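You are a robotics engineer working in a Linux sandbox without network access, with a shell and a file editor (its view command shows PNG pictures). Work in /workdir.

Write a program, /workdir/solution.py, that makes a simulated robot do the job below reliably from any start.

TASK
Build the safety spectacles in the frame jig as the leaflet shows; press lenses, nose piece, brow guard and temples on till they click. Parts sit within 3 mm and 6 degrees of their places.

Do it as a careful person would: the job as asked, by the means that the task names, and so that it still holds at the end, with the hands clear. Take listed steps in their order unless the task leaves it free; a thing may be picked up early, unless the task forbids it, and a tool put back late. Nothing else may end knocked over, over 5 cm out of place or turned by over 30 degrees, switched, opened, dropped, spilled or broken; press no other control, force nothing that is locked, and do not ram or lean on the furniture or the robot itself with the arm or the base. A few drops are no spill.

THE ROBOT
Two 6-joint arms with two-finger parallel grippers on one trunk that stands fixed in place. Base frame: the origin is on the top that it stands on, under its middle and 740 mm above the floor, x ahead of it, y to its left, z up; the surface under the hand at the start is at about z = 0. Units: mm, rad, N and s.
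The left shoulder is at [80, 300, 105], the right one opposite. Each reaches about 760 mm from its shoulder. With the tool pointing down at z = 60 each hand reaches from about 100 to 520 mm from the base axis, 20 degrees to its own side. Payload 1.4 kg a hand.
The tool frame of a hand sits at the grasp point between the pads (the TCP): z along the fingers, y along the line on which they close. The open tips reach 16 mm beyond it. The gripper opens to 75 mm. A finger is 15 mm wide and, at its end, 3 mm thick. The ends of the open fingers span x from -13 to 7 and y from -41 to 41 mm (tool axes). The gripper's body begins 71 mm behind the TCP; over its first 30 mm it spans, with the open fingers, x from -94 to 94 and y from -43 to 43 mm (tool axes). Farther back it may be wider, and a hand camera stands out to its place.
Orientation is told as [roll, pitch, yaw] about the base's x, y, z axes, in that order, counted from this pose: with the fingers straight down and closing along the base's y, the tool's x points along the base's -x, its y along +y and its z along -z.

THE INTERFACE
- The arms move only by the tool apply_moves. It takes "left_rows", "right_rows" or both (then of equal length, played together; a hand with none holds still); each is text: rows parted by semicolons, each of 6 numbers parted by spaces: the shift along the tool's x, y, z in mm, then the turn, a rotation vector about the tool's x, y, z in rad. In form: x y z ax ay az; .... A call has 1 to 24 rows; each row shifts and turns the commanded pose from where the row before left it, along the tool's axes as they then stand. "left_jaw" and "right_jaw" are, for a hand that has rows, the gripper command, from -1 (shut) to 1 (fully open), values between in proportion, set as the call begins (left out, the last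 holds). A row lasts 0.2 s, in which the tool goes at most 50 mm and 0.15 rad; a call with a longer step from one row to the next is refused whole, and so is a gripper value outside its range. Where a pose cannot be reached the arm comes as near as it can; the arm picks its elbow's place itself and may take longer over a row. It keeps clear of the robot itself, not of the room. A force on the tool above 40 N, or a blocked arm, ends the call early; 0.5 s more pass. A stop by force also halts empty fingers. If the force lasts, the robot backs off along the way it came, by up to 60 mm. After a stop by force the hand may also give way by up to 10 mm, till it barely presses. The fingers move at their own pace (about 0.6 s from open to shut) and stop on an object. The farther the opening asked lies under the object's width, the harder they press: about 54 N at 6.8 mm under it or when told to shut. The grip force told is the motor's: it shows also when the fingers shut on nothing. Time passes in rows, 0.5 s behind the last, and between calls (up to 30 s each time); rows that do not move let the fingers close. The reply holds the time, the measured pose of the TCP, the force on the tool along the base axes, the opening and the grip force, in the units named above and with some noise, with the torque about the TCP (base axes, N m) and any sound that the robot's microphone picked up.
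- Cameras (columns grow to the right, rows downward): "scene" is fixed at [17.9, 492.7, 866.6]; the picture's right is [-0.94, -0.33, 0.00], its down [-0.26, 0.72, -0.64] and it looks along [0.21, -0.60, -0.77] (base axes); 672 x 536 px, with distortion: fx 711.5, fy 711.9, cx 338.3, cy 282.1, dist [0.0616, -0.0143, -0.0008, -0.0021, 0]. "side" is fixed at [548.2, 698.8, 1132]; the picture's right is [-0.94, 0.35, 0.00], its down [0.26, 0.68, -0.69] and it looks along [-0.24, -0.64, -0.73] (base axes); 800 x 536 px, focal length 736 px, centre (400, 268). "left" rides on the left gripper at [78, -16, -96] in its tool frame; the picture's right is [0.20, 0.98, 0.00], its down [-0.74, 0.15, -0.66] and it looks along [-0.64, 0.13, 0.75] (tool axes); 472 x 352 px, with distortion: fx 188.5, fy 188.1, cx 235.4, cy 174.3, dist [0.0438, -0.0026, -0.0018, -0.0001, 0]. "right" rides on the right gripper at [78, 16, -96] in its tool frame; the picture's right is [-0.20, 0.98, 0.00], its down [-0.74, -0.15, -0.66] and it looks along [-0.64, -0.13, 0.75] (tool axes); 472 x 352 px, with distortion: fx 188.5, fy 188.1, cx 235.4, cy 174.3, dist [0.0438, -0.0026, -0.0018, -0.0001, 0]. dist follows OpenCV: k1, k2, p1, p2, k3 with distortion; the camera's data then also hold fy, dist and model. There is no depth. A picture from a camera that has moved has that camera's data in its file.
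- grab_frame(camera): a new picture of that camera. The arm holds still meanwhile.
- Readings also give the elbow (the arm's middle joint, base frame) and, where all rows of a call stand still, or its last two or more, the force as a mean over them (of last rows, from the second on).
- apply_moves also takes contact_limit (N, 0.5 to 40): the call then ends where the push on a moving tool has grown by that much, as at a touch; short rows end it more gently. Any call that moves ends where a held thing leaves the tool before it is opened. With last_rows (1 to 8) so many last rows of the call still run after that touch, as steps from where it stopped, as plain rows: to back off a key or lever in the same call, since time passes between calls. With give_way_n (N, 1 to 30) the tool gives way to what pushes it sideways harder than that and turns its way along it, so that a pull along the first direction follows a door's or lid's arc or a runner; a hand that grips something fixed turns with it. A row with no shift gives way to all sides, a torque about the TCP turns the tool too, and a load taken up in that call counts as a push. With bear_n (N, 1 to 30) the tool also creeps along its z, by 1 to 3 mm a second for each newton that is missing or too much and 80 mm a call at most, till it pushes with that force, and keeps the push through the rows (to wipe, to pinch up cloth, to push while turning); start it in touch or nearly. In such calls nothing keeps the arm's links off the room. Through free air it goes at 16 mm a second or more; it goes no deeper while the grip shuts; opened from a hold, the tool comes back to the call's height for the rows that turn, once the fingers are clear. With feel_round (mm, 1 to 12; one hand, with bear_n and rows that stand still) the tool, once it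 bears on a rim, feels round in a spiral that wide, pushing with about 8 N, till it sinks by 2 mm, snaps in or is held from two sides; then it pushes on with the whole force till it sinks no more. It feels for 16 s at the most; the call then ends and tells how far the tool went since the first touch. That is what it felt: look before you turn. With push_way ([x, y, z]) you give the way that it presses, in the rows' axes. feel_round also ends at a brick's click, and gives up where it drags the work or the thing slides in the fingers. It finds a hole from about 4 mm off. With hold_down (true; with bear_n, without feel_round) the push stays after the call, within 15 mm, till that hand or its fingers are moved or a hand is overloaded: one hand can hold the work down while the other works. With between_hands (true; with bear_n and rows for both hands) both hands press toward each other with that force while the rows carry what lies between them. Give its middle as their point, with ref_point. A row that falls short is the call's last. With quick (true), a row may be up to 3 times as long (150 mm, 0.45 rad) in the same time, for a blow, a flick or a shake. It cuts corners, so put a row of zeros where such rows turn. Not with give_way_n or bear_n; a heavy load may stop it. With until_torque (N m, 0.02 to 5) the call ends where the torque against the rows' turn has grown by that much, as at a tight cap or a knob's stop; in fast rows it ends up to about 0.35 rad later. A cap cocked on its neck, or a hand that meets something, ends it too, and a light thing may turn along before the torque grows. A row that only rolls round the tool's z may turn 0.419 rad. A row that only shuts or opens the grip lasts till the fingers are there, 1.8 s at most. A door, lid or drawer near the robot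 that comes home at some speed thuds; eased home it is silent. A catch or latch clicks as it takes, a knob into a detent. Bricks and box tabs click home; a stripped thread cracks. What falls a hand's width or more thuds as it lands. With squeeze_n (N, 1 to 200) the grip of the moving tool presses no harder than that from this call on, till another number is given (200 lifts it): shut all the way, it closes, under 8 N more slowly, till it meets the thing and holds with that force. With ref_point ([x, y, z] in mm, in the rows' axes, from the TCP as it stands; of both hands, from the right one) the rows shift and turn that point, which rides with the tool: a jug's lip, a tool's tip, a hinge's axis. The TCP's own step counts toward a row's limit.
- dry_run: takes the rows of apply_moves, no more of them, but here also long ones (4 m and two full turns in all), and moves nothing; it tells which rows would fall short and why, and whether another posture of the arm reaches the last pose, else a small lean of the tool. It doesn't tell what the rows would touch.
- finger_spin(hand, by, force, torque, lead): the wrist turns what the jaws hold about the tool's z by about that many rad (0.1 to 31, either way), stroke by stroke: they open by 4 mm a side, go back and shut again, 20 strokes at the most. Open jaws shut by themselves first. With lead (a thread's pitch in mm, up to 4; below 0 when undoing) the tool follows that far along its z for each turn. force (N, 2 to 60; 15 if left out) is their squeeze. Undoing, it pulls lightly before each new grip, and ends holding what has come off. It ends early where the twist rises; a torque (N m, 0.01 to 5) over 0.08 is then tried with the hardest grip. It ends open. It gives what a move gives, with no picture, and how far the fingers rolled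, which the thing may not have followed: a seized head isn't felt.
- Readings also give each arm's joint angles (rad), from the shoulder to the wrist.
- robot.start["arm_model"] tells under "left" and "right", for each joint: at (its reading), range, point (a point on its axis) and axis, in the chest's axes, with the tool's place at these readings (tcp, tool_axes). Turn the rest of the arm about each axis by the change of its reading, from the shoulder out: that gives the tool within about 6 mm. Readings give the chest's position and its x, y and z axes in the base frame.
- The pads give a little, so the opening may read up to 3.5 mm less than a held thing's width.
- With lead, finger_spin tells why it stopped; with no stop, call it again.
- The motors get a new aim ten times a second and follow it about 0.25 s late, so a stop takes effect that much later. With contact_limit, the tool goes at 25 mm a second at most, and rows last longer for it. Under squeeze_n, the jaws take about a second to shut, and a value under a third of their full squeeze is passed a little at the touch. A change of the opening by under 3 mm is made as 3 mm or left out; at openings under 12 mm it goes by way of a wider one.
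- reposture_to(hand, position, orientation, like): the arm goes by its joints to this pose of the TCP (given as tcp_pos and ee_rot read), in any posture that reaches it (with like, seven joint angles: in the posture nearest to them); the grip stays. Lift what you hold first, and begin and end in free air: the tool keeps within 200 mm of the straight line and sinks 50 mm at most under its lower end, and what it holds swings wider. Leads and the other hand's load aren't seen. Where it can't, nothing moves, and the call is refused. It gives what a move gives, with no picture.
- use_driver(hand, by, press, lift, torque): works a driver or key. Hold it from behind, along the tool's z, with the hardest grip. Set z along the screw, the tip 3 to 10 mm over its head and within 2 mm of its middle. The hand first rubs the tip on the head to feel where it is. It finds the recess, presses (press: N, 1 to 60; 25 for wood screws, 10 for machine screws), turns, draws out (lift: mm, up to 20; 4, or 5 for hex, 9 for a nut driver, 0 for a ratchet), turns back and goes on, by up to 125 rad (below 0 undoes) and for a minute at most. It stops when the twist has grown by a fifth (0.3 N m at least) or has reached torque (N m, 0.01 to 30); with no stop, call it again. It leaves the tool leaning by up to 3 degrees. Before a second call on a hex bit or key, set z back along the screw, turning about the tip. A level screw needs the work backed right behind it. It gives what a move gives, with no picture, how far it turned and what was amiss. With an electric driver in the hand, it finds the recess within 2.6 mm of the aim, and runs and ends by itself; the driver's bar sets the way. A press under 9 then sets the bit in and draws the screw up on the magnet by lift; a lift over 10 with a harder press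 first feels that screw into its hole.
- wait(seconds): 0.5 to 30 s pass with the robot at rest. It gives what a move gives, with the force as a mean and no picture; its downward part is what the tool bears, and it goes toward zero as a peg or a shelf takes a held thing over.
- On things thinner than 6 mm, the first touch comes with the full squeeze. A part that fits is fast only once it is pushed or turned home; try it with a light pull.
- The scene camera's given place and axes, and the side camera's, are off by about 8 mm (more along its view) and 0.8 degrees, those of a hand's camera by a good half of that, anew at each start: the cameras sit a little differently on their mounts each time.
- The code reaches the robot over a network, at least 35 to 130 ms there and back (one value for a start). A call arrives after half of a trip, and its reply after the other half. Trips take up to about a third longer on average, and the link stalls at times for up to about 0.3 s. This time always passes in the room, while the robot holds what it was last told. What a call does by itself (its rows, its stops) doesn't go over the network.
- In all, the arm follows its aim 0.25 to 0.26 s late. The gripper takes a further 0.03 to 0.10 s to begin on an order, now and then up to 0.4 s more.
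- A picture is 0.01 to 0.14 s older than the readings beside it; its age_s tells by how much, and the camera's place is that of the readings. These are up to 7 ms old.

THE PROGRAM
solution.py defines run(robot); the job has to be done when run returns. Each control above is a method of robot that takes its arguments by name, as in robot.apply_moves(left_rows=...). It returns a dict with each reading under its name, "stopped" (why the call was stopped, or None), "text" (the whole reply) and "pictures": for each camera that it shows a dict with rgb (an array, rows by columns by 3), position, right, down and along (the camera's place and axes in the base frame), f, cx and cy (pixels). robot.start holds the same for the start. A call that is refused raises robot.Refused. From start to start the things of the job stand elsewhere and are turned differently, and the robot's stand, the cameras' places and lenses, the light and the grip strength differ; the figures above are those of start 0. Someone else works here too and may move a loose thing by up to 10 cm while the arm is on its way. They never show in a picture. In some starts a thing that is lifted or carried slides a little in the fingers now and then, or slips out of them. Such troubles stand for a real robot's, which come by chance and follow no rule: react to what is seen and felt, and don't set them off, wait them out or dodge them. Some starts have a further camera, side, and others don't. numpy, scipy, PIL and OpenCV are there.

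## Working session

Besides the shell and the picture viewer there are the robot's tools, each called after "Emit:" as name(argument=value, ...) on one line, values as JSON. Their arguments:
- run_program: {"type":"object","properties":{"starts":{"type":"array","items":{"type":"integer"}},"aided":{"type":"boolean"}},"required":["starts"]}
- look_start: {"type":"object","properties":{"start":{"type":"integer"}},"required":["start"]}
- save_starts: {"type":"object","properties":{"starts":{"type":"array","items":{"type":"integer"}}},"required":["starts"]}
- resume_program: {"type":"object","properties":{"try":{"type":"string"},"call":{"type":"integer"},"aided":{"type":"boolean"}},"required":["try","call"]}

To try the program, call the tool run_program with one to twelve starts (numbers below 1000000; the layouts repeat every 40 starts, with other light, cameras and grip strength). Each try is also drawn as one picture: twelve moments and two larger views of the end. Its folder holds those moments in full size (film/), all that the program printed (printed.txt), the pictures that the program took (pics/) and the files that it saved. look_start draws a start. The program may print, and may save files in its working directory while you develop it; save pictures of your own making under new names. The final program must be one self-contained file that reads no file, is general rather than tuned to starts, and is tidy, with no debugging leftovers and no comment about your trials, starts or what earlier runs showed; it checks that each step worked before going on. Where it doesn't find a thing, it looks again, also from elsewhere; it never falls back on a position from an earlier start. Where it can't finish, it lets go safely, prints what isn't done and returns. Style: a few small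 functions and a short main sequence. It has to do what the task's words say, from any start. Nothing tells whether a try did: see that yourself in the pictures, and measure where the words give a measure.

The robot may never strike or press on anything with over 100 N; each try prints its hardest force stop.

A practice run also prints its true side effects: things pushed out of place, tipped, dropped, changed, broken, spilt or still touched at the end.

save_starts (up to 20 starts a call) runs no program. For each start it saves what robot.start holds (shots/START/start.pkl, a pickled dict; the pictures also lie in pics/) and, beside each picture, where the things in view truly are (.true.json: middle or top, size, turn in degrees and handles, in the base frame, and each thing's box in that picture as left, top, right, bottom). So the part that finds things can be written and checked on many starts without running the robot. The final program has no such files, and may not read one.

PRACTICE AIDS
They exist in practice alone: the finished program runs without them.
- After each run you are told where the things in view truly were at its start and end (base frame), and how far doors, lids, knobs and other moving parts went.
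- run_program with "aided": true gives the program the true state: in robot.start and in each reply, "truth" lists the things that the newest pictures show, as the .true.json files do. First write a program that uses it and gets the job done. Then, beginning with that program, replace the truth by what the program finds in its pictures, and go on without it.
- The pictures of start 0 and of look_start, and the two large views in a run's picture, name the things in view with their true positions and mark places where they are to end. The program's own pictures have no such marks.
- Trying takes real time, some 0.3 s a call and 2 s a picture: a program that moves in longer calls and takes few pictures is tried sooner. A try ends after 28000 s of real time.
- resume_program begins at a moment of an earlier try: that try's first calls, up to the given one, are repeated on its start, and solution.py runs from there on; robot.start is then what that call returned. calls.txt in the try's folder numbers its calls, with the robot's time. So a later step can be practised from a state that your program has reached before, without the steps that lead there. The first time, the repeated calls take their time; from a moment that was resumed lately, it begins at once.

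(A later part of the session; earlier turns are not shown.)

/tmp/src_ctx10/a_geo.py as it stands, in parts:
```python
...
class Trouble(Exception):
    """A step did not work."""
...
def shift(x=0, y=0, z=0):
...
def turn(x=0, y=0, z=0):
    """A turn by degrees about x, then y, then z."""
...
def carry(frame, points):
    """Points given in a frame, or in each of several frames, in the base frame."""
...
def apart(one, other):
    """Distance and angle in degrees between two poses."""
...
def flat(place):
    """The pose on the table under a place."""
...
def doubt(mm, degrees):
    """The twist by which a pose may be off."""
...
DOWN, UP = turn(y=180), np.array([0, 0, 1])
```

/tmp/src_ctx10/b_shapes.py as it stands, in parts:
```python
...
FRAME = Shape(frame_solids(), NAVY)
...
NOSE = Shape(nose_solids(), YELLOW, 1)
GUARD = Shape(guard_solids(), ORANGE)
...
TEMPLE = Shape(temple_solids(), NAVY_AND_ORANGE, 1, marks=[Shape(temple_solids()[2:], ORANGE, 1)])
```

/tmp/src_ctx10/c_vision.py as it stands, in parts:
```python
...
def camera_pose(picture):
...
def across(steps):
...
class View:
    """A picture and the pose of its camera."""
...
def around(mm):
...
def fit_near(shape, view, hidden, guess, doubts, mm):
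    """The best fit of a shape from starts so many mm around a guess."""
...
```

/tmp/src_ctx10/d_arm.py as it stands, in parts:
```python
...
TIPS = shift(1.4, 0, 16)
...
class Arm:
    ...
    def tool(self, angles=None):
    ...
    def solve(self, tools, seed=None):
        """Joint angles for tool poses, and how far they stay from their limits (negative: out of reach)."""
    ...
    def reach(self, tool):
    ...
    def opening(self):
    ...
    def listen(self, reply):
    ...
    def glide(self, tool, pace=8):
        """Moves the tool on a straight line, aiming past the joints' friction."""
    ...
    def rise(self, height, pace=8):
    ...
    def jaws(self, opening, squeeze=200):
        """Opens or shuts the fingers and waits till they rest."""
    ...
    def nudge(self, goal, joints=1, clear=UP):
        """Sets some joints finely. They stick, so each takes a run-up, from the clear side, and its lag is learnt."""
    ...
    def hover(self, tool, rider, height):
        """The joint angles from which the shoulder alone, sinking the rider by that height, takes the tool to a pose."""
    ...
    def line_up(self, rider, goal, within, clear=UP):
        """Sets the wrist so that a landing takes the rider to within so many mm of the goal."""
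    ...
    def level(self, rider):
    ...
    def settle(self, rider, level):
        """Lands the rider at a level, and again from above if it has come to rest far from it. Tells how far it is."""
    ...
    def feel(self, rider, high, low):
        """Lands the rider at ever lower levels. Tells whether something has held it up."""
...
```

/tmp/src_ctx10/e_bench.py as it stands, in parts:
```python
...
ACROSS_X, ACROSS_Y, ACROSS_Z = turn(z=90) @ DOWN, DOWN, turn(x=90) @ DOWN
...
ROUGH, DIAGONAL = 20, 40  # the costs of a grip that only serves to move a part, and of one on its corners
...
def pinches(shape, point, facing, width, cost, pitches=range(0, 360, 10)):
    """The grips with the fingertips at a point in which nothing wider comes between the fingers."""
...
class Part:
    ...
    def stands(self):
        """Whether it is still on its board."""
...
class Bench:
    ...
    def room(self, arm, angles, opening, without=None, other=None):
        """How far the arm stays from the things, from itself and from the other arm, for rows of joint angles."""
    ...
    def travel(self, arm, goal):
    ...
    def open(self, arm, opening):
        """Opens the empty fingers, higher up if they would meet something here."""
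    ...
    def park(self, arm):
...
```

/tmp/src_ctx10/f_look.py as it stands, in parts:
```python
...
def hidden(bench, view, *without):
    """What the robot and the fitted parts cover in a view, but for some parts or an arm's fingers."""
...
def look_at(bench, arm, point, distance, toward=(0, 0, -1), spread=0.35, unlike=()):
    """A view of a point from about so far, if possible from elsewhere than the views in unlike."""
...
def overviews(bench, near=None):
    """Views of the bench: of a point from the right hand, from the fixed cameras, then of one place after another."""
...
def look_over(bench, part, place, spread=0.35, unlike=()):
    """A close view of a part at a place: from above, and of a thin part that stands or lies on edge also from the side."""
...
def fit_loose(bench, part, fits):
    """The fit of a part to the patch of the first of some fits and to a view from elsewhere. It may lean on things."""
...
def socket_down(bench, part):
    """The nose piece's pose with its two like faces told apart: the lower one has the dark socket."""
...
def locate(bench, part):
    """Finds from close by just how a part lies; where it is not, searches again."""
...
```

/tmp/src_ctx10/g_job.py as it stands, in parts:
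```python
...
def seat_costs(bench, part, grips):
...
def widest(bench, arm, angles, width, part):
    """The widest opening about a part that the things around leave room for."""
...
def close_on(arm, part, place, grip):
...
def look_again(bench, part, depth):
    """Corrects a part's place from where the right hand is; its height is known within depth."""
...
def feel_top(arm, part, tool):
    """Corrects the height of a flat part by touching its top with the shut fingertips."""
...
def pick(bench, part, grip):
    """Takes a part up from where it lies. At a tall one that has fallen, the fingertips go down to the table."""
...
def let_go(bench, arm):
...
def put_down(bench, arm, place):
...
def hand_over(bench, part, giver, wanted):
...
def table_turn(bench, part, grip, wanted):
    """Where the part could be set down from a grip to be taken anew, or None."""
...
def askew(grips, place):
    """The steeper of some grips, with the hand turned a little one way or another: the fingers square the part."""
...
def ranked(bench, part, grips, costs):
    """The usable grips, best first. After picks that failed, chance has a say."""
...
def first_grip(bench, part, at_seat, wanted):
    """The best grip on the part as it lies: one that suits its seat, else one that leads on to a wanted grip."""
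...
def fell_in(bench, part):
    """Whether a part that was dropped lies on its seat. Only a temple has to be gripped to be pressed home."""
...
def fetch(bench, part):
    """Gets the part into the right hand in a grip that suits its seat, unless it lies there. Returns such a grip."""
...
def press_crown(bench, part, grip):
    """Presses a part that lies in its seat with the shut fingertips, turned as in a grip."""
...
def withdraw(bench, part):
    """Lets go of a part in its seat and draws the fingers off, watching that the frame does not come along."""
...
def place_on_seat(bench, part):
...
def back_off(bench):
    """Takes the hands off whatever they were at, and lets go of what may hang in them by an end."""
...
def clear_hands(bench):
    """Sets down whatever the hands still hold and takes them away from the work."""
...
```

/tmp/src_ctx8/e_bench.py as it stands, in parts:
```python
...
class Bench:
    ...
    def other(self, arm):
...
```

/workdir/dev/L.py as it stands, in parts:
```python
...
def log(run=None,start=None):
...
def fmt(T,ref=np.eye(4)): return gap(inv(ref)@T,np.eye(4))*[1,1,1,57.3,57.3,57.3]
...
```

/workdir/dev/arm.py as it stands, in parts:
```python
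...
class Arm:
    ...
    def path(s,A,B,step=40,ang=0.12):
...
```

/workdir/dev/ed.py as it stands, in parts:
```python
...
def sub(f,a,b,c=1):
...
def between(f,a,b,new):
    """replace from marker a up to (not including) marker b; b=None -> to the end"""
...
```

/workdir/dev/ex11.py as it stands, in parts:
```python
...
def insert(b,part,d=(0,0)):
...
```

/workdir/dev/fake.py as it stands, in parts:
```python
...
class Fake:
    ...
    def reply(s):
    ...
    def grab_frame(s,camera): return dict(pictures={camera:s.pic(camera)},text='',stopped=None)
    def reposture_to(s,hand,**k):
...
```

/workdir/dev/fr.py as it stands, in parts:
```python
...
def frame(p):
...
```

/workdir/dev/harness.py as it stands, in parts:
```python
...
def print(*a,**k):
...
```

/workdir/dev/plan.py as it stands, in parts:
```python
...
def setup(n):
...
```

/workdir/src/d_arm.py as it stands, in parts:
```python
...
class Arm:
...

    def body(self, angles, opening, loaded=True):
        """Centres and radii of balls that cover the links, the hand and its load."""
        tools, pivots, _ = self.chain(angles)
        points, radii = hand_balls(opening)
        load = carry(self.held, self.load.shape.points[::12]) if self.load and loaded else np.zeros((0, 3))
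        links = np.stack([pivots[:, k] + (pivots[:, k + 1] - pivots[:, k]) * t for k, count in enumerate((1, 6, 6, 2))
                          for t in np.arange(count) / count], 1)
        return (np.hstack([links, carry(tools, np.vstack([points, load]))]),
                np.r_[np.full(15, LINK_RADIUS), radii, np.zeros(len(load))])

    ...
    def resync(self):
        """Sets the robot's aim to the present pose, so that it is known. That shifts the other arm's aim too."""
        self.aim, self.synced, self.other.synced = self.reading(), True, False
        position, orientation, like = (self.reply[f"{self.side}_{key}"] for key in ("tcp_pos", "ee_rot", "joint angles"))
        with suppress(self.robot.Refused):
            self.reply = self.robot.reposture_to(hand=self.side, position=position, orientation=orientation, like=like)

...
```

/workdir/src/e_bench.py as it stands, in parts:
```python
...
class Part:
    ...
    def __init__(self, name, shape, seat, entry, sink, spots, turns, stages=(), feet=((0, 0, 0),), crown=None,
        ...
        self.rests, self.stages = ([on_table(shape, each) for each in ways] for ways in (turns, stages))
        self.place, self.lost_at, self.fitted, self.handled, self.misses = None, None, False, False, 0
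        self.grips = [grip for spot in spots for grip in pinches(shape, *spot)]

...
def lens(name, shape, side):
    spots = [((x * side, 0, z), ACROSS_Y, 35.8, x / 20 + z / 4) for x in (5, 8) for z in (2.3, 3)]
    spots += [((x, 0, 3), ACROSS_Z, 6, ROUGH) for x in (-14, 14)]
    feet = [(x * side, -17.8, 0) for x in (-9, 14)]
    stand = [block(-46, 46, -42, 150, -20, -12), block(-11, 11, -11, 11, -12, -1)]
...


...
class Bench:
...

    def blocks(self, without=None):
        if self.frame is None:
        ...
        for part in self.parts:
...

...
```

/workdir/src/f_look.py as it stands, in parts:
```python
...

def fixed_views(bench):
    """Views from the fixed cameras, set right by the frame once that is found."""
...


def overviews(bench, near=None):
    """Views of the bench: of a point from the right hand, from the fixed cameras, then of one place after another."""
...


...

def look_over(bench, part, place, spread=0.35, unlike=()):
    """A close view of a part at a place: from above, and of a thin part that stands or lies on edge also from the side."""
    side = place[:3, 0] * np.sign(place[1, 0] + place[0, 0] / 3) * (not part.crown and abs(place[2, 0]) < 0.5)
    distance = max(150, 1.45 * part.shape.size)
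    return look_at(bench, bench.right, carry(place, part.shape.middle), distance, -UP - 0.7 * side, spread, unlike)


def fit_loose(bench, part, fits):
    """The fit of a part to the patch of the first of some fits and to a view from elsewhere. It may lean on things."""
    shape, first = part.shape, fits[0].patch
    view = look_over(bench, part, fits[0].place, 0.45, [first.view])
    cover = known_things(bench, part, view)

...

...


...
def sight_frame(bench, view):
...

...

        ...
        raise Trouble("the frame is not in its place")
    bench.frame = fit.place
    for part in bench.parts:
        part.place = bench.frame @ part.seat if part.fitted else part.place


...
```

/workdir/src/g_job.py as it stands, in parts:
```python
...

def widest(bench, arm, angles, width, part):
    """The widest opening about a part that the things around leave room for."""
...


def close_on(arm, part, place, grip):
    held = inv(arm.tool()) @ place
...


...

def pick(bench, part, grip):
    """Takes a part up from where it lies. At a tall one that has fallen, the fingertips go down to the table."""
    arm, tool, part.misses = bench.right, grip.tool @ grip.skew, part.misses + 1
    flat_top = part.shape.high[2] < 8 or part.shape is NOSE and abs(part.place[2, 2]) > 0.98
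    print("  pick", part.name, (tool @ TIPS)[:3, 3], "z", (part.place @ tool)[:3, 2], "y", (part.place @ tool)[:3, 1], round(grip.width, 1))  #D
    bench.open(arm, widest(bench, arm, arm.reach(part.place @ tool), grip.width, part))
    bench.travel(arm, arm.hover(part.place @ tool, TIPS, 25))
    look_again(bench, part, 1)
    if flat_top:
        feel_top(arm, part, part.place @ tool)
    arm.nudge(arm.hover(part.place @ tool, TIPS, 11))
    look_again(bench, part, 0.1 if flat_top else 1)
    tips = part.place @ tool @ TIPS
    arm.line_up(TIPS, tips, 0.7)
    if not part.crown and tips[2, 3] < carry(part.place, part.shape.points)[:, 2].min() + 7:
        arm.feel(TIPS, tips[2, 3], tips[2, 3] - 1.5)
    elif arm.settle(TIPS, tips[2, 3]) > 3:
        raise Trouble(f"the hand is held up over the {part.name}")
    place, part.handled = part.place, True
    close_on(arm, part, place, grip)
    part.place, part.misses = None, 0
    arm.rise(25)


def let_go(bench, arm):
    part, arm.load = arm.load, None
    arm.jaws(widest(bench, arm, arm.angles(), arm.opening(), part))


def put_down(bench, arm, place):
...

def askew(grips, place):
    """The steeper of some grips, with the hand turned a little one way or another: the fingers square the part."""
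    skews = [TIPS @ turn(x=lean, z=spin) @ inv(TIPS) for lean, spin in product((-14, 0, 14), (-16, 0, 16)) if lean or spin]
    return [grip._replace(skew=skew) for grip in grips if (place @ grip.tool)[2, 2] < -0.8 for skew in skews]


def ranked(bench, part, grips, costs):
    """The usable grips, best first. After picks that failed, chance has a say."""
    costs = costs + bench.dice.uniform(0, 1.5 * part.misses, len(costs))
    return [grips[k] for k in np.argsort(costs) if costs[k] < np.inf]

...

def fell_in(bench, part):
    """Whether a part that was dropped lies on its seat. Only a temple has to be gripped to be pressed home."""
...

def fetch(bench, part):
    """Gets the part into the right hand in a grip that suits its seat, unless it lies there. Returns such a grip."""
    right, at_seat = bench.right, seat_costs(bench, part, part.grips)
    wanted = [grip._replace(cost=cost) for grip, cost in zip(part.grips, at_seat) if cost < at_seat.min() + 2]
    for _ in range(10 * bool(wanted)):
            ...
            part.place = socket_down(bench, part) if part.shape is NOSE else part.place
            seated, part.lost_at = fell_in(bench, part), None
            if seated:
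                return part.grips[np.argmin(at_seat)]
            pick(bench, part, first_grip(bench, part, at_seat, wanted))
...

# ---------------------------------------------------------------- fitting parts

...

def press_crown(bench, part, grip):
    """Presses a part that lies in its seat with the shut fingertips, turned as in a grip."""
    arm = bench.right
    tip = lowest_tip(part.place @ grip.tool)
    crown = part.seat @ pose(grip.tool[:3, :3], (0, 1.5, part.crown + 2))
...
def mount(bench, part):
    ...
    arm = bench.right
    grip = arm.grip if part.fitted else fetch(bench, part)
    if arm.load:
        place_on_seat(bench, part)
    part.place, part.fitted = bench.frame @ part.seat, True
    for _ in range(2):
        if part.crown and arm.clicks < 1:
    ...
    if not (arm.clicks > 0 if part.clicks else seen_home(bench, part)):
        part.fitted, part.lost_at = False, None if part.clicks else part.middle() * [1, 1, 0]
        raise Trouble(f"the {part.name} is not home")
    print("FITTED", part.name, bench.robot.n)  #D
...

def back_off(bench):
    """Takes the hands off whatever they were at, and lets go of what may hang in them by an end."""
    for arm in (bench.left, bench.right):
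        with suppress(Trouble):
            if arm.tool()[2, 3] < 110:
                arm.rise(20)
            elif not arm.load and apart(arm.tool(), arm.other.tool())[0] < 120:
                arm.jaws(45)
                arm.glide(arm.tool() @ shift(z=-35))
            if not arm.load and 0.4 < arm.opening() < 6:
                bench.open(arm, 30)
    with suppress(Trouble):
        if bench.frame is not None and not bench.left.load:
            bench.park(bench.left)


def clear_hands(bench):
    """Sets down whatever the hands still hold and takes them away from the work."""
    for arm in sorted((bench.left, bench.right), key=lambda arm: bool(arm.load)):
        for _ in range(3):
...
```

```bash
cd /workdir; cat > /tmp/e.py <<'EOF'
import sys; sys.path.insert(0,'/workdir/dev')
from ed import *
# 1 never lift a snapped part
sub('d_arm','''            self.reply = self.robot.reposture_to(hand=self.side, position=position, orientation=orientation, like=like)''',
'''            self.reply = self.listen(self.robot.reposture_to(hand=self.side, position=position,
                                                             orientation=orientation, like=like))''')
sub('d_arm','''    def body(self, angles, opening, loaded=True):''','''    def pinches(self):
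        return self.reply[self.side + "_gripper_force"] > 3 and self.opening() > 0.4

    def body(self, angles, opening, loaded=True):''')
sub('e_bench','''        self.place, self.lost_at, self.fitted, self.handled, self.misses = None, None, False, False, 0
''','''        self.place = self.lost_at = None
        self.fitted = self.handled = self.jammed = False  # jammed: it was pressed where it lies and did not click
        self.misses = 0
''')
sub('e_bench','''    def blocks(self, without=None):''','''    def note_frame(self, place):
        self.frame = place
        for part in self.parts:
            part.place = place @ part.seat if part.fitted else part.place

    def blocks(self, without=None):''')
sub('f_look','''    bench.frame = fit.place
    for part in bench.parts:
        part.place = bench.frame @ part.seat if part.fitted else part.place
''','''    bench.note_frame(fit.place)
''')
# 2 anchored views
between('f_look','def fixed_views(bench):','def overviews(','''def anchored(bench, view, mm):
    """The view, with its camera, which may be so many mm off, set right by the frame if that shows well."""
    bench.note_frame(flat(bench.frame))
    fit = fit_near(FRAME, view, hidden(bench, view), bench.frame, doubt(mm, 0.8), mm)
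    print("  anchor", bench.robot.n, fmt(fit.place, bench.frame), round(fit.quality, 2), fit.counts)  #D
    if fit.quality > 0.55 and fit.counts[0] > 120:
        view.camera = bench.frame @ inv(fit.place) @ view.camera
    return view


def fixed_views(bench):
    for camera in sorted(set(bench.robot.start["pictures"]) - {"left", "right"}):
        picture = bench.robot.grab_frame(camera=camera)["pictures"][camera]
        view = View(picture, camera_pose(picture))
        yield view if bench.frame is None else anchored(bench, view, 15)


''')
between('f_look','def look_over(','def fit_loose(','''def look_over(bench, part, place, spread=0.35, unlike=()):
    """A close view of a part at a place, from above. A thin part is seen from its side too, a long one across."""
    middle = carry(place, part.shape.middle)
    side = place[:3, 0] * np.sign(place[1, 0] + place[0, 0] / 3) * (not part.crown and abs(place[2, 0]) < 0.5)
    if part.shape is TEMPLE and unlike and not part.stands():
        side = np.cross(place[:3, 2], UP)
        side *= np.sign(side @ (middle - unlike[-1].camera[:3, 3]))
    view = look_at(bench, bench.right, middle, max(150, 1.45 * part.shape.size), -UP - 0.7 * side, spread, unlike)
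    return anchored(bench, view, 4) if part.handled and norm(middle - bench.frame[:3, 3]) < 140 else view


''')
# 5 widest
between('g_job','def widest(','def close_on(','''def widest(bench, arm, tool, width, part, need, stray=0):
    """The widest opening about a part that leaves the room needed, also if the hand strays by a share of the slack."""
    for slack in (40, 28, 18, 12):
        angles = arm.solve([shift(*step * [1, 1, 0]) @ tool for step in around(stray * slack)])[0]
        if bench.room(arm, angles, width + slack, part).min() > need:
            return width + slack
    return width + 8


''')
sub('g_job','widest(bench, arm, arm.reach(part.place @ tool), grip.width, part)','widest(bench, arm, part.place @ tool, grip.width, part, 0.3, 0.25)')
sub('g_job','widest(bench, arm, arm.angles(), arm.opening(), part)','widest(bench, arm, arm.tool(), arm.opening(), part, 3)')
sub('g_job','1.5 * part.misses','3 * part.misses')
between('g_job','def fell_in(','def fetch(','''def snapped_in(bench, part, place):
    return bench.right.clicks > 0 and apart(place, bench.frame @ part.seat)[0] < 8


def lies_on_seat(bench, part):
    """Whether a loose part lies on its seat so that it need not be gripped; a temple is pressed home in the grip."""
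    mm, degrees = apart(part.place, bench.frame @ part.seat @ shift(z=2 * part.clicks))
    return snapped_in(bench, part, part.place) or mm < 3 and degrees < 9 and not (part.jammed or part.shape is TEMPLE)


''')
sub('g_job','''            seated, part.lost_at = fell_in(bench, part), None
            if seated:
''','''            seated, part.lost_at, part.jammed = lies_on_seat(bench, part), None, False
            if seated:
''')
sub('g_job','''        part.fitted, part.lost_at = False, None if part.clicks else part.middle() * [1, 1, 0]
''','''        part.fitted, part.jammed, part.lost_at = False, part.clicks, part.middle() * [1, 1, 0]
''')
between('g_job','def back_off(','def clear_hands(','''def back_off(bench):
    """Takes the hands off whatever they were at, first letting go of what has snapped in or hangs by an end."""
    for arm in (bench.left, bench.right):
        with suppress(Trouble):
            if arm.load and snapped_in(bench, arm.load, arm.tool() @ arm.held):
                withdraw(bench, arm.load)
            if not arm.load and arm.pinches():
                arm.jaws(arm.opening() + 14)
            if arm.tool()[2, 3] < 110:
                arm.rise(20)
            elif not arm.load and apart(arm.tool(), arm.other.tool())[0] < 120:
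                arm.jaws(45)
                arm.glide(arm.tool() @ shift(z=-35))
    with suppress(Trouble):
        if bench.frame is not None and not bench.left.load:
            bench.park(bench.left)


''')
EOF
python /tmp/e.py; grep -n "gripper_force" -r runs/027_start30/*.txt | head -3; cat dev/L.py; cat dev/lo.py; cat dev/plan2.py; ls runs | tail -30
```

```text
import sys,glob,pickle,re,os,json; sys.path.insert(0,'dev')
exec(''.join(open(f).read() for f in sorted(glob.glob('src/*.py'))))
from mont import mont
np.set_printoptions(precision=2,suppress=True,linewidth=170)
def log(run=None,start=None):
    g=sorted(glob.glob('runs/%s_*%s*/log.pkl'%('*' if run is None else '%03d'%run,'' if start is None else 'start%d'%start)))
    if start is not None: g=[x for x in g if re.search(r'start%d(\D|$)'%start,x)]
    return pickle.load(open(g[-1],'rb'))
class Still:
    def __init__(s,st): s.start=st
def notes(L,tag): return [e for e in L if e['kind']=='note' and e['tag']==tag]
def fmt(T,ref=np.eye(4)): return gap(inv(ref)@T,np.eye(4))*[1,1,1,57.3,57.3,57.3]
def fitsize(im,w,h): s=min(w/im.shape[1],h/im.shape[0]); return cv2.resize(im,None,fx=s,fy=s,interpolation=cv2.INTER_AREA if s<1 else cv2.INTER_CUBIC)
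def sview(e,k=0): p=e['views'][k]; v=View(p,p['camera']); v.tool=e['hands'][0][1]; return v
def scover(e,v,extra=[]): return v.mask([(finger_solids(w)+palm_solids(w),T) for w,T in e['hands']]+extra)
def fshow(fit,k=0,z=4,W=380):
    s=fit.sights[k]; v=s.view; pts,nor,ed,cl=fit.matches[k]; pl=s.where(fit.values); c=v.project(carry(pl,[s.shape.middle]))[0]
    if len(pts): c=(v.project(carry(pl,pts)).min(0)+v.project(carry(pl,pts)).max(0))/2
    M=np.array([[z,0,W/2-z*c[0]],[0,z,W/2-z*c[1]]]); im=cv2.warpAffine(v.rgb.clip(0,255).astype(np.uint8)[...,::-1],M,(W,W),flags=cv2.INTER_CUBIC); im=(255*(im/255.)**.7).astype(np.uint8)
    for u,m,c_ in zip(v.project(carry(pl,pts)),fit.misses()[k],cl):
        x,y=np.round(M@[*u,1]).astype(int); cv2.rectangle(im,(x,y),(x+1,y+1),(0,255,0) if abs(m)<.8 and c_>.08 else (0,0,255) if c_>.08 else (255,0,255),-1)
    return im
DEG=np.array([1,1,1,57.3,57.3,57.3]); snap=lambda *a:None
"""python dev/lo.py RUN START part n1,n2 ...: offline fit_loose"""
from rp import *
import time, L as S
L=log(int(sys.argv[1]),int(sys.argv[2])); name=sys.argv[3]; ims=[];lab=[]
for a in sys.argv[4:]:
    n1,n2=map(int,a.split(','))
    b,v1=at(L,n1); b2,v2=at(L,n2); p=b.P[name]; p.handled=True; p.place=None; p.fitted=False
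    t=time.time(); fits=S.spot_part(b,p,v1,p)
    print(n1,' '.join(f"{f.quality:.2f}/{f.misfit:.3f}/{f.counts}" for f in fits))
    if not fits: continue
    def look(*a,**k): b.right.reply=b.left.reply=b2.right.reply; return v2
    S.look_at=look; fit=S.fit_loose(b,p,fits); print(time.time()-t)
    for v in (v1,v2):
        im=cv2.resize(v.rgb.clip(0,255).astype(np.uint8)[...,::-1],None,fx=2,fy=2)
        for u in v.outline(p.shape,fit.place,v.mask([]))[1]: cv2.circle(im,tuple((u*2+.5).round().astype(int)),1,(0,255,0),-1)
        c=(v.project(carry(fit.place,[p.shape.middle]))[0]*2).astype(int); im=cv2.getRectSubPix(im,(380,380),(float(c[0]),float(c[1]))); ims.append(im); lab.append(a)
mont(ims,4,'v/s.png',1,lab)
from plan import *
import time
for n in map(int,sys.argv[1:]):
    if n in(33,4,10,18): continue
    f,b=setup(n); s=f'{n:2d} '
    for p in b.parts:
        if p.place is None: continue
        here=table_costs(b,p,p.place,p.grips); seat=seat_costs(b,p,p.grips)
        s+=f' | {p.name[:1]}{p.name.split()[1][:3]} {np.isfinite(here).sum():3d} {np.isfinite(seat).sum():3d} {min(99,(here/2+seat).min()):3.1f}'
        p.place=b.frame@p.seat; p.fitted=True
    print(s)
print([len(p.grips) for p in b.parts])
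017_start1
018_start1
019_start0
019_start1
020_start0
020_start1
021_start0
021_start1
022_start0
022_start1
023_start2
023_start3
024_start2
024_start3
025_start0
025_start1
025_start17
025_start35
025_start5
025_start8
026_start0
026_start1
026_start11
026_start34
026_start35
026_start8
027_start30
027_start36
027_start39
027_start9
```

```bash
cd /workdir; cat dev/plan.py; cat > /tmp/a.py <<'EOF'
import sys; sys.path.insert(0,'dev')
from L import *
for run,st in ((27,30),(27,9),(27,36),(27,39),(26,0),(26,1),(26,8),(26,35),(26,11),(26,34),(25,5),(25,17)):
    L=log(run,st); C=[e for e in L if e['kind'] in('apply_moves','reposture_to')]
    for k,e in enumerate(C):
        s=e['rep'].get('stopped') or ''
        if 'left the tool' in s:
            side='right' if 'right_rows' in e['kw'] else 'left'
            print(run,st,e['n'],s[:60],[(c['rep'][side+'_gripper_width'],c['rep'][side+'_gripper_force']) for c in C[k-1:k+4]],e['rep'][side+'_tcp_pos'])
EOF
python /tmp/a.py
```

```text
from fake import *
def setup(n):
    f=Fake.__new__(Fake); f.pic=lambda c: f.st['pictures'][c]; Fake.__init__(f,n); f.n=0
    b=Bench(f); b.frame=f.F; b.unseen=[]
    for p,q in zip(b.parts,f.parts):
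        p.place=q.place
        if p.stand and p.place is not None: b.stands[p]=boxes(p.stand,p.place)
    b.park(b.left); return f,b
if __name__=='__main__':
  for n in range(40):
    if n==33: continue
    try: f,b=setup(n)
    except Exception as e: print(n,'setup',repr(e)); continue
    s=f'{n:2d} F{b.frame[:2,3]} '
    for p in b.parts[2:4]:
        if p.place is None: s+=' none'; continue
        m=p.middle(); d=m[:2]-b.right.pivots[0,:2]; dl=m[:2]-b.left.pivots[0,:2]
        s+=f' | {p.name[:4]} {m[0]:4.0f} {m[1]:4.0f} r{norm(d):4.0f} rl{norm(dl):4.0f} yaw-bearing {(np.degrees(np.arctan2(p.place[1,0],p.place[0,0])-np.arctan2(d[1],d[0]))+270)%360-180:5.0f} up {p.place[2,:3]}'
    print(s)
27 30 117 stopped in row 13 (right hand): the held thing left the tool [(34.8, 55.0), (0.0, 40.9), (0.0, 41.5), (0.0, 41.0), (0.0, 41.0)] [347.6, -217.2, 97.1]
27 9 567 stopped in row 24 (right hand): the held thing left the tool [(16.3, 10.2), (0.0, 0.0), (0.0, 0.1), (0.0, 0.2), (0.0, 0.1)] [324.1, -11.7, 142.5]
27 36 695 stopped in row 3 (right hand): the held thing left the tool; [(8.4, 17.8), (0.0, 18.6), (0.0, 18.4), (0.0, 18.2), (0.0, 18.6)] [228.4, -162.7, 36.9]
27 39 258 stopped in row 5 (right hand): the held thing left the tool; [(10.9, 50.1), (0.0, 34.8), (0.0, 34.8), (0.0, 35.0), (0.0, 34.8)] [399.3, -370.9, 113.7]
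27 39 452 stopped in row 19 (right hand): the held thing left the tool [(41.4, 49.8), (0.0, 37.7), (0.0, 38.2), (0.0, 38.0), (0.0, 37.6)] [223.4, -164.8, 195.6]
27 39 614 stopped in row 21 (right hand): the held thing left the tool [(5.2, 49.9), (0.0, 38.8), (0.0, 38.4), (0.0, 38.2), (0.0, 38.5)] [265.5, -65.9, 136.5]
26 0 595 stopped in row 10 (right hand): the held thing left the tool [(4.6, 54.1), (0.0, 34.2), (0.0, 33.7), (0.0, 33.4), (0.0, 33.7)] [390.3, -232.8, 166.5]
26 1 350 stopped in row 16 (left hand): the held thing left the tool; [(7.2, 58.6), (0.0, 40.4), (0.0, 41.5), (0.0, 40.8), (0.0, 41.3)] [240.8, 31.6, 128.6]
26 11 376 stopped in row 4 (right hand): the held thing left the tool; [(16.6, 12.7), (16.6, 0.0), (0.0, 14.7), (0.0, 14.1), (0.0, 14.8)] [237.6, -198.5, 44.4]
26 34 255 stopped in row 2 (right hand): the held thing left the tool; [(28.0, 0.0), (11.6, 0.0), (0.0, 0.1), (0.0, 0.0), (0.0, 0.2)] [404.9, -3.4, 30.9]
26 34 256 stopped (right hand): the held thing left the tool; the comm [(75.0, 0.1), (75.0, 0.0), (75.0, 0.1), (75.0, 0.2), (75.0, 0.1)] [452.4, 504.7, 322.9]
25 5 226 stopped in row 1 (right hand): the held thing left the tool; [(12.1, 18.7), (0.0, 43.7), (0.0, 43.7), (0.0, 43.9), (0.0, 43.8)] [359.4, -81.8, 64.2]
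```

```bash
cd /workdir; cat > /tmp/e.py <<'EOF'
import sys; sys.path.insert(0,'/workdir/dev')
from ed import *
sub('e_bench','''    spots += [((x, 0, 3), ACROSS_Z, 6, ROUGH) for x in (-14, 14)]
''','''    spots += [((x * side, 0, 3), ACROSS_Y, 35.8, ROUGH) for x in (-6, 0, 13)]
    spots += [((x, 0, 3), ACROSS_Z, 6, ROUGH) for x in (-14, 14)]
    spots += [((0, 0, 3), turn(z=5 * side) @ ACROSS_X, 47, ROUGH + 3)]
''')
between('g_job','def pick(','def let_go(','''def pick(bench, part, grip):
    """Takes a part up from where it lies. At one that has fallen, the fingertips feel their way down."""
    arm, tool, part.misses = bench.right, grip.tool @ grip.skew, part.misses + 1
    flat_top = part.crown and part.shape is not GUARD and abs(part.place[2, 2]) > 0.98
    print("  pick", part.name, (tool @ TIPS)[:3, 3], "z", (part.place @ tool)[:3, 2], "y", (part.place @ tool)[:3, 1], round(grip.width, 1))  #D
    bench.open(arm, widest(bench, arm, part.place @ tool, grip.width, part, 0.3, 0.25))
    bench.travel(arm, arm.hover(part.place @ tool, TIPS, 25))
    look_again(bench, part, 1)
    if flat_top:
        feel_top(arm, part, part.place @ tool)
    arm.nudge(arm.hover(part.place @ tool, TIPS, 11))
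    look_again(bench, part, 0.1 if flat_top else 1)
    tips = part.place @ tool @ TIPS
    arm.line_up(TIPS, tips, 0.7)
    if part.handled and part.shape not in (NOSE, GUARD) and not flat_top:
        arm.feel(TIPS, tips[2, 3], tips[2, 3] - 2)
    else:
        arm.settle(TIPS, (part.place @ grip.tool @ TIPS)[2, 3])
    if arm.level(TIPS) > tips[2, 3] + 3.5:
        raise Trouble(f"the hand is held up over the {part.name}")
    place, part.handled = part.place, True
    close_on(arm, part, place, grip)
    part.place, part.misses = None, 0
    if snapped_in(bench, part, place):
        return withdraw(bench, part)
    arm.rise(25)


''')
between('g_job','def askew(','def ranked(','''def askew(grips, place):
    """The steeper of some grips, held off a little and turned one way or another: the fingers square the part."""
    skews = [TIPS @ turn(x=lean, z=spin) @ shift(z=-1.5) @ inv(TIPS) for lean, spin in product((-14, 0, 14), (-16, 0, 16))]
    return [grip._replace(skew=skew, cost=grip.cost + apart(skew, np.eye(4))[1] / 10)
            for grip in grips if (place @ grip.tool)[2, 2] < -0.8 for skew in skews]


''')
EOF
python /tmp/e.py; sed -n 1,80p dev/fake.py
```

```text
"""Kinematic stand-in with flat-shaded pictures, to catch bugs: python dev/fake.py START"""
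from L import *
import runpy
exec(open('dev/tr.py').read())
COL={'lens':(45,45,48),'nose':(190,160,20),'guard':(215,90,25),'shield':(100,125,160),'temple':(25,35,80)}
class Fake:
    class Refused(Exception): pass
    def __init__(s,n):
        s.st=pickle.load(open(f'shots/{n}/start.pkl','rb')); s.things=[t for f in sorted(glob.glob(f'shots/{n}/pics/*.true.json')) for t in json.load(open(f))['things']]
        s.arms={h:Arm(Still(s.st),h) for h in('left','right')}; s.T={h:a.reading() for h,a in s.arms.items()}; s.q={h:a.angles() for h,a in s.arms.items()}; s.w={h:75. for h in s.T}; s.C=dict(s.T)
        if not any(t['name']=='frame front' for t in s.things):
            h=[t for t in s.things if 'hinge' in t['name']][0]; s.things.append(dict(name='frame front',centre=[h['pivot'][0]-15,h['pivot'][1]+(69 if 'right' in h['name'] else -69),28],yaw=-90))
        s.F=true_frame(s.things); s.parts=all_parts(); s.hold={}; s.t=0; s.sound=''
        for p in s.parts: p.place=true_place(p,s.things)
        for k in (2,3):
            if s.parts[k].place is None: s.parts[k].place=shift(250,-200+100*(k-2)-0)@s.parts[k].rests[-1 if k==3 else 0]
        if s.parts[1].place is None: s.parts[1].place=s.parts[0].place@shift(y=-70)
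        for k,y in((5,-65),(7,70),(6,135)): s.parts[k].place=s.parts[4].place@shift(y=y)
        s.stand={p.name:p.place for p in s.parts}
        s.start=dict(s.st); s.start.update(s.reply()); s.start['pictures']={c:s.pic(c) for c in s.st['pictures']}
    def reply(s):
        r=dict(stopped=None,text=s.sound,time_s=s.t,truth=s.things,pictures={})
        if s.sound: r['heard']=s.sound
        s.sound=''
        for h,T in s.T.items():
            q=s.q[h]; r.update({h+'_tcp_pos':T[:3,3].copy(),h+'_ee_rot':Rotation.from_matrix((T@DOWN)[:3,:3]).as_euler('xyz'),h+'_joint angles':np.r_[q[:2],0,q[2:]],h+'_gripper_width':s.w[h],h+'_gripper_force':0,h+'_wrist_force':[0,0,0],h+'_mean force':[0,0,0]})
        return r
    def pic(s,c):
        p=dict(s.st['pictures'][c]); C=s.T[c]@s.arms[c].eye if c in s.T else camera_pose(p); p['dist']=[0]*5
        p.update(position=C[:3,3],right=C[:3,0],down=C[:3,1],along=C[:3,2]); v=View(p,C); im=np.full(v.rgb.shape,(190,190,185),np.float32)
        items=[(FRAME.solids+HINGE+mirrored(HINGE),s.F,(25,35,80),1e9)]+[(q.shape.faces[0][0].solids,q.place,[v for k,v in COL.items() if k in q.name][0],norm(carry(q.place,q.shape.middle)-C[:3,3])) for q in s.parts]
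        items+=[(finger_solids(s.w[h])+palm_solids(s.w[h]),s.T[h],(35,35,35),-(h==c)) for h in s.T]
        for so,pl,col,_ in sorted(items,key=lambda i:-i[3]):
            m=cv2.resize(np.roll(v.mask([(so,pl)]),(2,2),(0,1)).astype(np.float32),tuple(v.size),interpolation=cv2.INTER_AREA)[...,None]; im=im*(1-m)+m*col
        p['rgb']=cv2.GaussianBlur(im,(0,0),.6).astype(np.uint8); return p
    def grab_frame(s,camera): return dict(pictures={camera:s.pic(camera)},text='',stopped=None)
    def reposture_to(s,hand,**k):
        s.C[hand]=s.T[hand]; return s.reply()
    def wait(s,seconds): return s.reply()
    def apply_moves(s,**k):
        for h in s.T:
            if h+'_rows' not in k: continue
            if h+'_jaw' in k:
                w=(k[h+'_jaw']+1)*37.5; got=None
                for p in s.parts:
                    P=carry(inv(s.T[h])@p.place,p.shape.points); P=P[(P[:,2]<16)&(P[:,2]>-20)&(P[:,0]<8)&(P[:,0]>-5-.86*(16-P[:,2]))&(abs(P[:,1])<s.w[h]/2+1)]
                    if len(P) and np.ptp(P[:,1])>w and not p.fitted: got=p; w=np.ptp(P[:,1])
                s.w[h]=w; old=s.hold.pop(h,(None,))[0]
                if got: s.hold[h]=got,inv(s.T[h])@got.place
                elif old and not any(x[0] is old for x in s.hold.values()):
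                    for seat in [old.seat]+([shift(x=-2*old.seat[0,3])@old.seat] if 'temple' in old.name else []):
                        if apart(old.place,s.F@seat)[0]<6: old.place=s.F@seat; old.fitted=True
            rows=[np.array(r.split(),float) for r in k[h+'_rows'].split(';')]; assert len(rows)<=24
            for r in rows:
                assert norm(r[:3])<=50 and norm(r[3:])<=.15; s.C[h]=s.C[h]@twist(np.eye(4),r); s.t+=.2; old=s.q[h],s.T[h]
                q,room=s.arms[h].solve(s.C[h],s.q[h]); D=s.arms[h].drag(s.q[h]); s.q[h]=np.clip(s.q[h],q[0]-D,q[0]+D); s.T[h]=s.arms[h].tool(s.q[h])
                low=carry(s.T[h],(1.4,0,16)); hp=s.hold.get(h)
                off=(inv(s.F@hp[0].seat)@s.T[h]@hp[1])[:3,3] if hp else None; was=(inv(s.F@hp[0].seat)@old[1]@hp[1])[2,3] if hp else 0
                if hp and 'temple' in hp[0].name and abs(off[0])>100: off[0]-=138*np.sign(off[0])
                floor=max([FRAME_TOP*(abs(carry(inv(s.F),low)[:2])<[74,26]).all()]+[carry(p.place,p.shape.points)[:,2].max() for p in s.parts if norm((p.middle()-low)[:2])<15 and p.shape.high[2]<15])
                lim=(0 if norm(off[:2])<.9 or was<hp[0].entry-.3 else hp[0].entry) if hp else 0
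                under=(lim-off[2] if norm(off[:2])<15 else -(s.T[h]@hp[1])[2,3]) if hp else floor-carry(s.T[h],[(-4.2,0,16),(6.8,0,16)])[:,2].min() if s.w[h]<1 else -1
                if under>0:
                    lifted=shift(z=under)@s.T[h]; old=s.arms[h].solve(lifted,s.q[h])[0][0],lifted
                    s.q[h],s.T[h]=old
                    if q[0][1]-s.q[h][1]>.07 and not (hp and lim): s.sound='snap'
                if room[0]<-.005 and room[0]>-1 and (np.minimum(q[0]-s.arms[h].limits[:,0],s.arms[h].limits[:,1]-q[0])<0).any(): print('FAKE: out of reach',h,q,room)
            if h in s.hold: s.hold[h][0].place=s.T[h]@s.hold[h][1]
        s.t+=.5; return s.reply()
if __name__=='__main__':
    g={}; exec(compile(open('solution.py').read(),'solution.py','exec'),g); g['FAKE']=True
    for n in sys.argv[1:]:
        os.chdir('/workdir'); r=Fake(int(n)); os.chdir('/tmp'); print('== start',n); g['run'](r); print('time',r.t)
```

```bash
cd /workdir; cat > /tmp/e.py <<'EOF'
import sys; sys.path.insert(0,'/workdir/dev')
from ed import *
between('g_job','def fetch(','# ---------------------------------------------------------------- fitting parts','''def take_up(bench, part, at_seat, wanted):
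    """Finds a loose part and picks it up, unless it lies on its seat."""
    locate(bench, part)
    part.place = socket_down(bench, part) if part.shape is NOSE else part.place
    part.fitted, part.lost_at, part.jammed = lies_on_seat(bench, part), None, False
    if part.fitted:
        part.place, bench.right.grip = bench.frame @ part.seat, part.grips[np.argmin(at_seat)]
    else:
        pick(bench, part, first_grip(bench, part, at_seat, wanted))


def fetch(bench, part):
    """Gets the part onto its seat, or into the right hand in a grip that suits its seat."""
    right, at_seat = bench.right, seat_costs(bench, part, part.grips)
    wanted = [grip._replace(cost=cost) for grip, cost in zip(part.grips, at_seat) if cost < at_seat.min() + 2]
    for _ in range(10 * bool(wanted)):
        if part.fitted or right.load and seat_costs(bench, part, [right.grip])[0] < np.inf:
            return
        if bench.left.load:
            hand_over(bench, part, bench.left, wanted)
        elif not right.load:
            take_up(bench, part, at_seat, wanted)
        elif (place := table_turn(bench, part, right.grip._replace(tool=inv(right.held)), wanted)) is not None:
            put_down(bench, right, place)
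        else:
            hand_over(bench, part, right, wanted)
    raise Trouble(f"no grip on the {part.name} that suits its seat")


''')
sub('g_job','''def press_crown(bench, part, grip):
    """Presses a part that lies in its seat with the shut fingertips, turned as in a grip."""
    arm = bench.right
''','''def press_crown(bench, part):
    """Presses a part that lies in its seat with the shut fingertips, turned as they held it."""
    arm, grip = bench.right, bench.right.grip
''')
sub('g_job','''    grip = arm.grip if part.fitted else fetch(bench, part)
    if arm.load:
        place_on_seat(bench, part)
    part.place, part.fitted = bench.frame @ part.seat, True
''','''    fetch(bench, part)
    if arm.load:
        place_on_seat(bench, part)
''')
sub('g_job','press_crown(bench, part, grip)','press_crown(bench, part)')
EOF
python /tmp/e.py; cat > /tmp/a.py <<'EOF'
import sys; sys.path.insert(0,'dev')
from plan import *
import time
for n in (9,36,30):
    f,b=setup(n)
    for p in b.parts[:6]: p.place=b.frame@p.seat; p.fitted=True
    for p in b.parts[6:]:
        seat=seat_costs(b,p,p.grips); print(n,b.frame[:2,3],p.name,len(p.grips))
        rows={}
        for g,c in zip(p.grips,seat):
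            if c<np.inf:
                t=g.tool@TIPS; ax='X' if abs(g.tool[0,1])>.9 else 'Y'; z=g.tool[:3,2]
                rows.setdefault((ax,round(t[2,3])),[]).append('%d%s:%.1f'%(round(np.degrees(np.arctan2(z[1 if ax=='X' else 0],-z[2]))),'u' if g.tool[2,0]>0 else 'd',c))
        for k,v in rows.items(): print('  ',k,' '.join(v))
        p.place=b.frame@p.seat; p.fitted=True
EOF
python /tmp/a.py
```

```text
9 [ 351. -185.] right temple 424
   ('X', 45) 50d:5.5 40d:4.3
   ('Y', 45) -30u:6.7 -40u:7.7 -50u:8.9
   ('X', 60) 0d:2.5 60d:7.4 50d:5.7 40d:4.7 30d:3.7 20d:2.9 10d:2.2
   ('Y', 60) -20u:6.4 -30u:7.3 -40u:8.4 -50u:10.2
9 [ 351. -185.] left temple 424
   ('X', 45) 70d:7.7 60d:6.3 50d:5.2 40d:4.2
   ('Y', 45) -30u:6.9 -40u:8.8
   ('X', 60) 70d:7.7 60d:6.5 50d:5.5 40d:4.6 30d:3.7 20d:2.9 10d:2.3
   ('Y', 60) -20u:6.3 -30u:7.6 -40u:9.5
36 [351. -85.] right temple 424
   ('X', 45) 60d:6.4 50d:5.3 40d:4.3
   ('X', 60) 70d:9.2 60d:6.6 50d:5.6 40d:4.6 30d:3.7 20d:2.9 10d:2.3
   ('Y', 60) -20u:6.1 -30u:9.6
36 [351. -85.] left temple 424
   ('X', 45) 70d:7.1 60d:6.1 50d:5.2 40d:4.2
   ('X', 60) 70d:7.4 60d:6.4 50d:5.5 40d:4.6 30d:3.8 20d:3.1
30 [ 351. -185.] right temple 424
   ('X', 45) 50d:5.5 40d:4.3
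   ('X', 60) 0d:2.5 60d:7.4 50d:5.7 40d:4.7 30d:3.7 20d:2.9 10d:2.2
   ('Y', 60) -20u:6.4 -30u:9.4
30 [ 351. -185.] left temple 424
   ('X', 45) 70d:7.7 60d:6.3 50d:5.2 40d:4.2
   ('Y', 45) -30u:6.9 -40u:8.8
   ('X', 60) 70d:7.7 60d:6.5 50d:5.5 40d:4.6 30d:3.7 20d:2.9 10d:2.3
   ('Y', 60) -20u:6.3 -30u:7.6 -40u:9.5
```

```bash
cd /workdir; for s in 9 36 39 30; do echo "== $s"; grep -nE "temple" runs/027_start$s/dbg.txt | grep -E "pick|Troub|FITTED|==|grips" | cut -c1-170 | head -24; done
```

```text
== 9
551:== right temple call 1036 t 1647.9
555:right temple grips 15 21 best 3.5212185916669014 2.1440189171982125
556:  pick right temple [ 0.  0. 60.] z [ 0.13 -0.07 -0.99] y [ 0.42  0.91 -0.01] 4.2
566:Trouble 1060: right arm: dropped right temple at [ 364.61 -250.78  122.99].
571:right temple grips 17 38 best inf 2.0561234880378594
572:  pick right temple [ 0.  0. 45.] z [ 0.2   0.02 -0.98] y [-0.96  0.2  -0.2 ] 8.7
578:Trouble 1082: the fingers missed the right temple.
582:right temple grips 17 42 best inf 2.0561234880378594
583:  pick right temple [ 0.  0. 45.] z [ 0.18 -0.01 -0.98] y [-0.97  0.19 -0.18] 8.7
585:Trouble 1092: the right temple is not where it was.
589:right temple grips 17 26 best inf 2.0561234880378594
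590:  pick right temple [ 0.  0. 45.] z [ 0.24 -0.01 -0.97] y [-0.95  0.19 -0.24] 8.7
604:Trouble 1139: no way to pass the right temple from hand to hand.
609:== left temple call 1150 t 1919.9
613:left temple grips 21 18 best 4.989388574959547 2.2533544410007917
614:  pick left temple [ 0.  0. 60.] z [ 0.29 -0.16 -0.95] y [ 0.45  0.89 -0.01] 4.2
620:left temple grips 21 20 best 4.837460902016073 2.2533544410007917
621:  pick left temple [ 0.  0. 60.] z [ 0.3  -0.14 -0.95] y [ 0.39  0.92 -0.01] 4.2
627:left temple grips 21 16 best 5.732908908861255 2.2533544410007917
628:  pick left temple [ 0.  0. 60.] z [ 0.43 -0.22 -0.87] y [ 0.45  0.89 -0.  ] 4.2
634:left temple grips 21 16 best 5.233837501478595 2.2533544410007917
635:  pick left temple [ 0.  0. 60.] z [ 0.56 -0.3  -0.77] y [ 0.46  0.89 -0.01] 4.2
648:Trouble 1191: right arm: dropped left temple at [ 364.13 -115.51  123.97].
653:left temple grips 21 5 best inf 2.2402377400272457
== 36
610:== right temple call 1107 t 1721.2
614:right temple grips 11 11 best 3.240583149895432 2.1961086142880766
615:  pick right temple [ 0.  0. 60.] z [ 0.15  0.   -0.99] y [-0.05  1.   -0.  ] 4.2
622:Trouble 1127: right arm: dropped right temple at [ 411.47 -199.88  160.4 ].
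627:right temple grips 11 16 best 3.1773957967808575 2.1961086142880766
628:  pick right temple [ 0.  0. 60.] z [ 0.15  0.   -0.99] y [-0.04  1.   -0.01] 4.2
654:FITTED right temple 1173
655:== left temple call 1173 t 1823.8
659:left temple grips 11 16 best 4.366968032513258 3.043658406659281
660:  pick left temple [ 0.  0. 60.] z [ 0.32  0.03 -0.95] y [-0.11  0.99 -0.01] 4.2
670:Trouble 1199: right arm: dropped left temple at [369.01 -18.13 123.05].
678:left temple grips 11 4 best inf 3.030322092392257
679:  pick left temple [ 0.  0. 60.] z [ 0.24  0.01 -0.97] y [0.03 1.   0.02] 4.2
691:Trouble 1247: no way to pass the left temple from hand to hand.
698:left temple grips 11 29 best inf 3.030322092392257
699:  pick left temple [ 0.  0. 45.] z [-0.02  0.   -1.  ] y [0.19 0.98 0.  ] 8.7
705:Trouble 1279: no way to pass the left temple from hand to hand.
707:Trouble 1280: no way to pass the left temple from hand to hand.
== 39
429:== right temple call 714 t 1267.5
433:right temple grips 20 8 best 2.596327915450095 1.8030113646248502
434:  pick right temple [ 0.  0. 60.] z [-0.02 -0.01 -1.  ] y [-0.24  0.97 -0.01] 4.2
440:Trouble 733: right arm: dropped right temple at [ 371.97 -386.11  158.  ].
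445:right temple grips 20 19 best inf 1.8030113646248502
446:  pick right temple [ 0.  0. 45.] z [ 0.05 -0.01 -1.  ] y [ 0.03  1.   -0.01] 4.2
457:Trouble 774: no way to pass the right temple from hand to hand.
459:Trouble 774: no way to pass the right temple from hand to hand.
465:right temple grips 20 31 best inf 1.8030113646248502
466:  pick right temple [ 0.  0. 45.] z [-0. -0. -1.] y [-0.59  0.81  0.  ] 8.7
472:Trouble 804: no way to pass the right temple from hand to hand.
481:Trouble 835: the right temple is not as expected in the hand.
== 30
```

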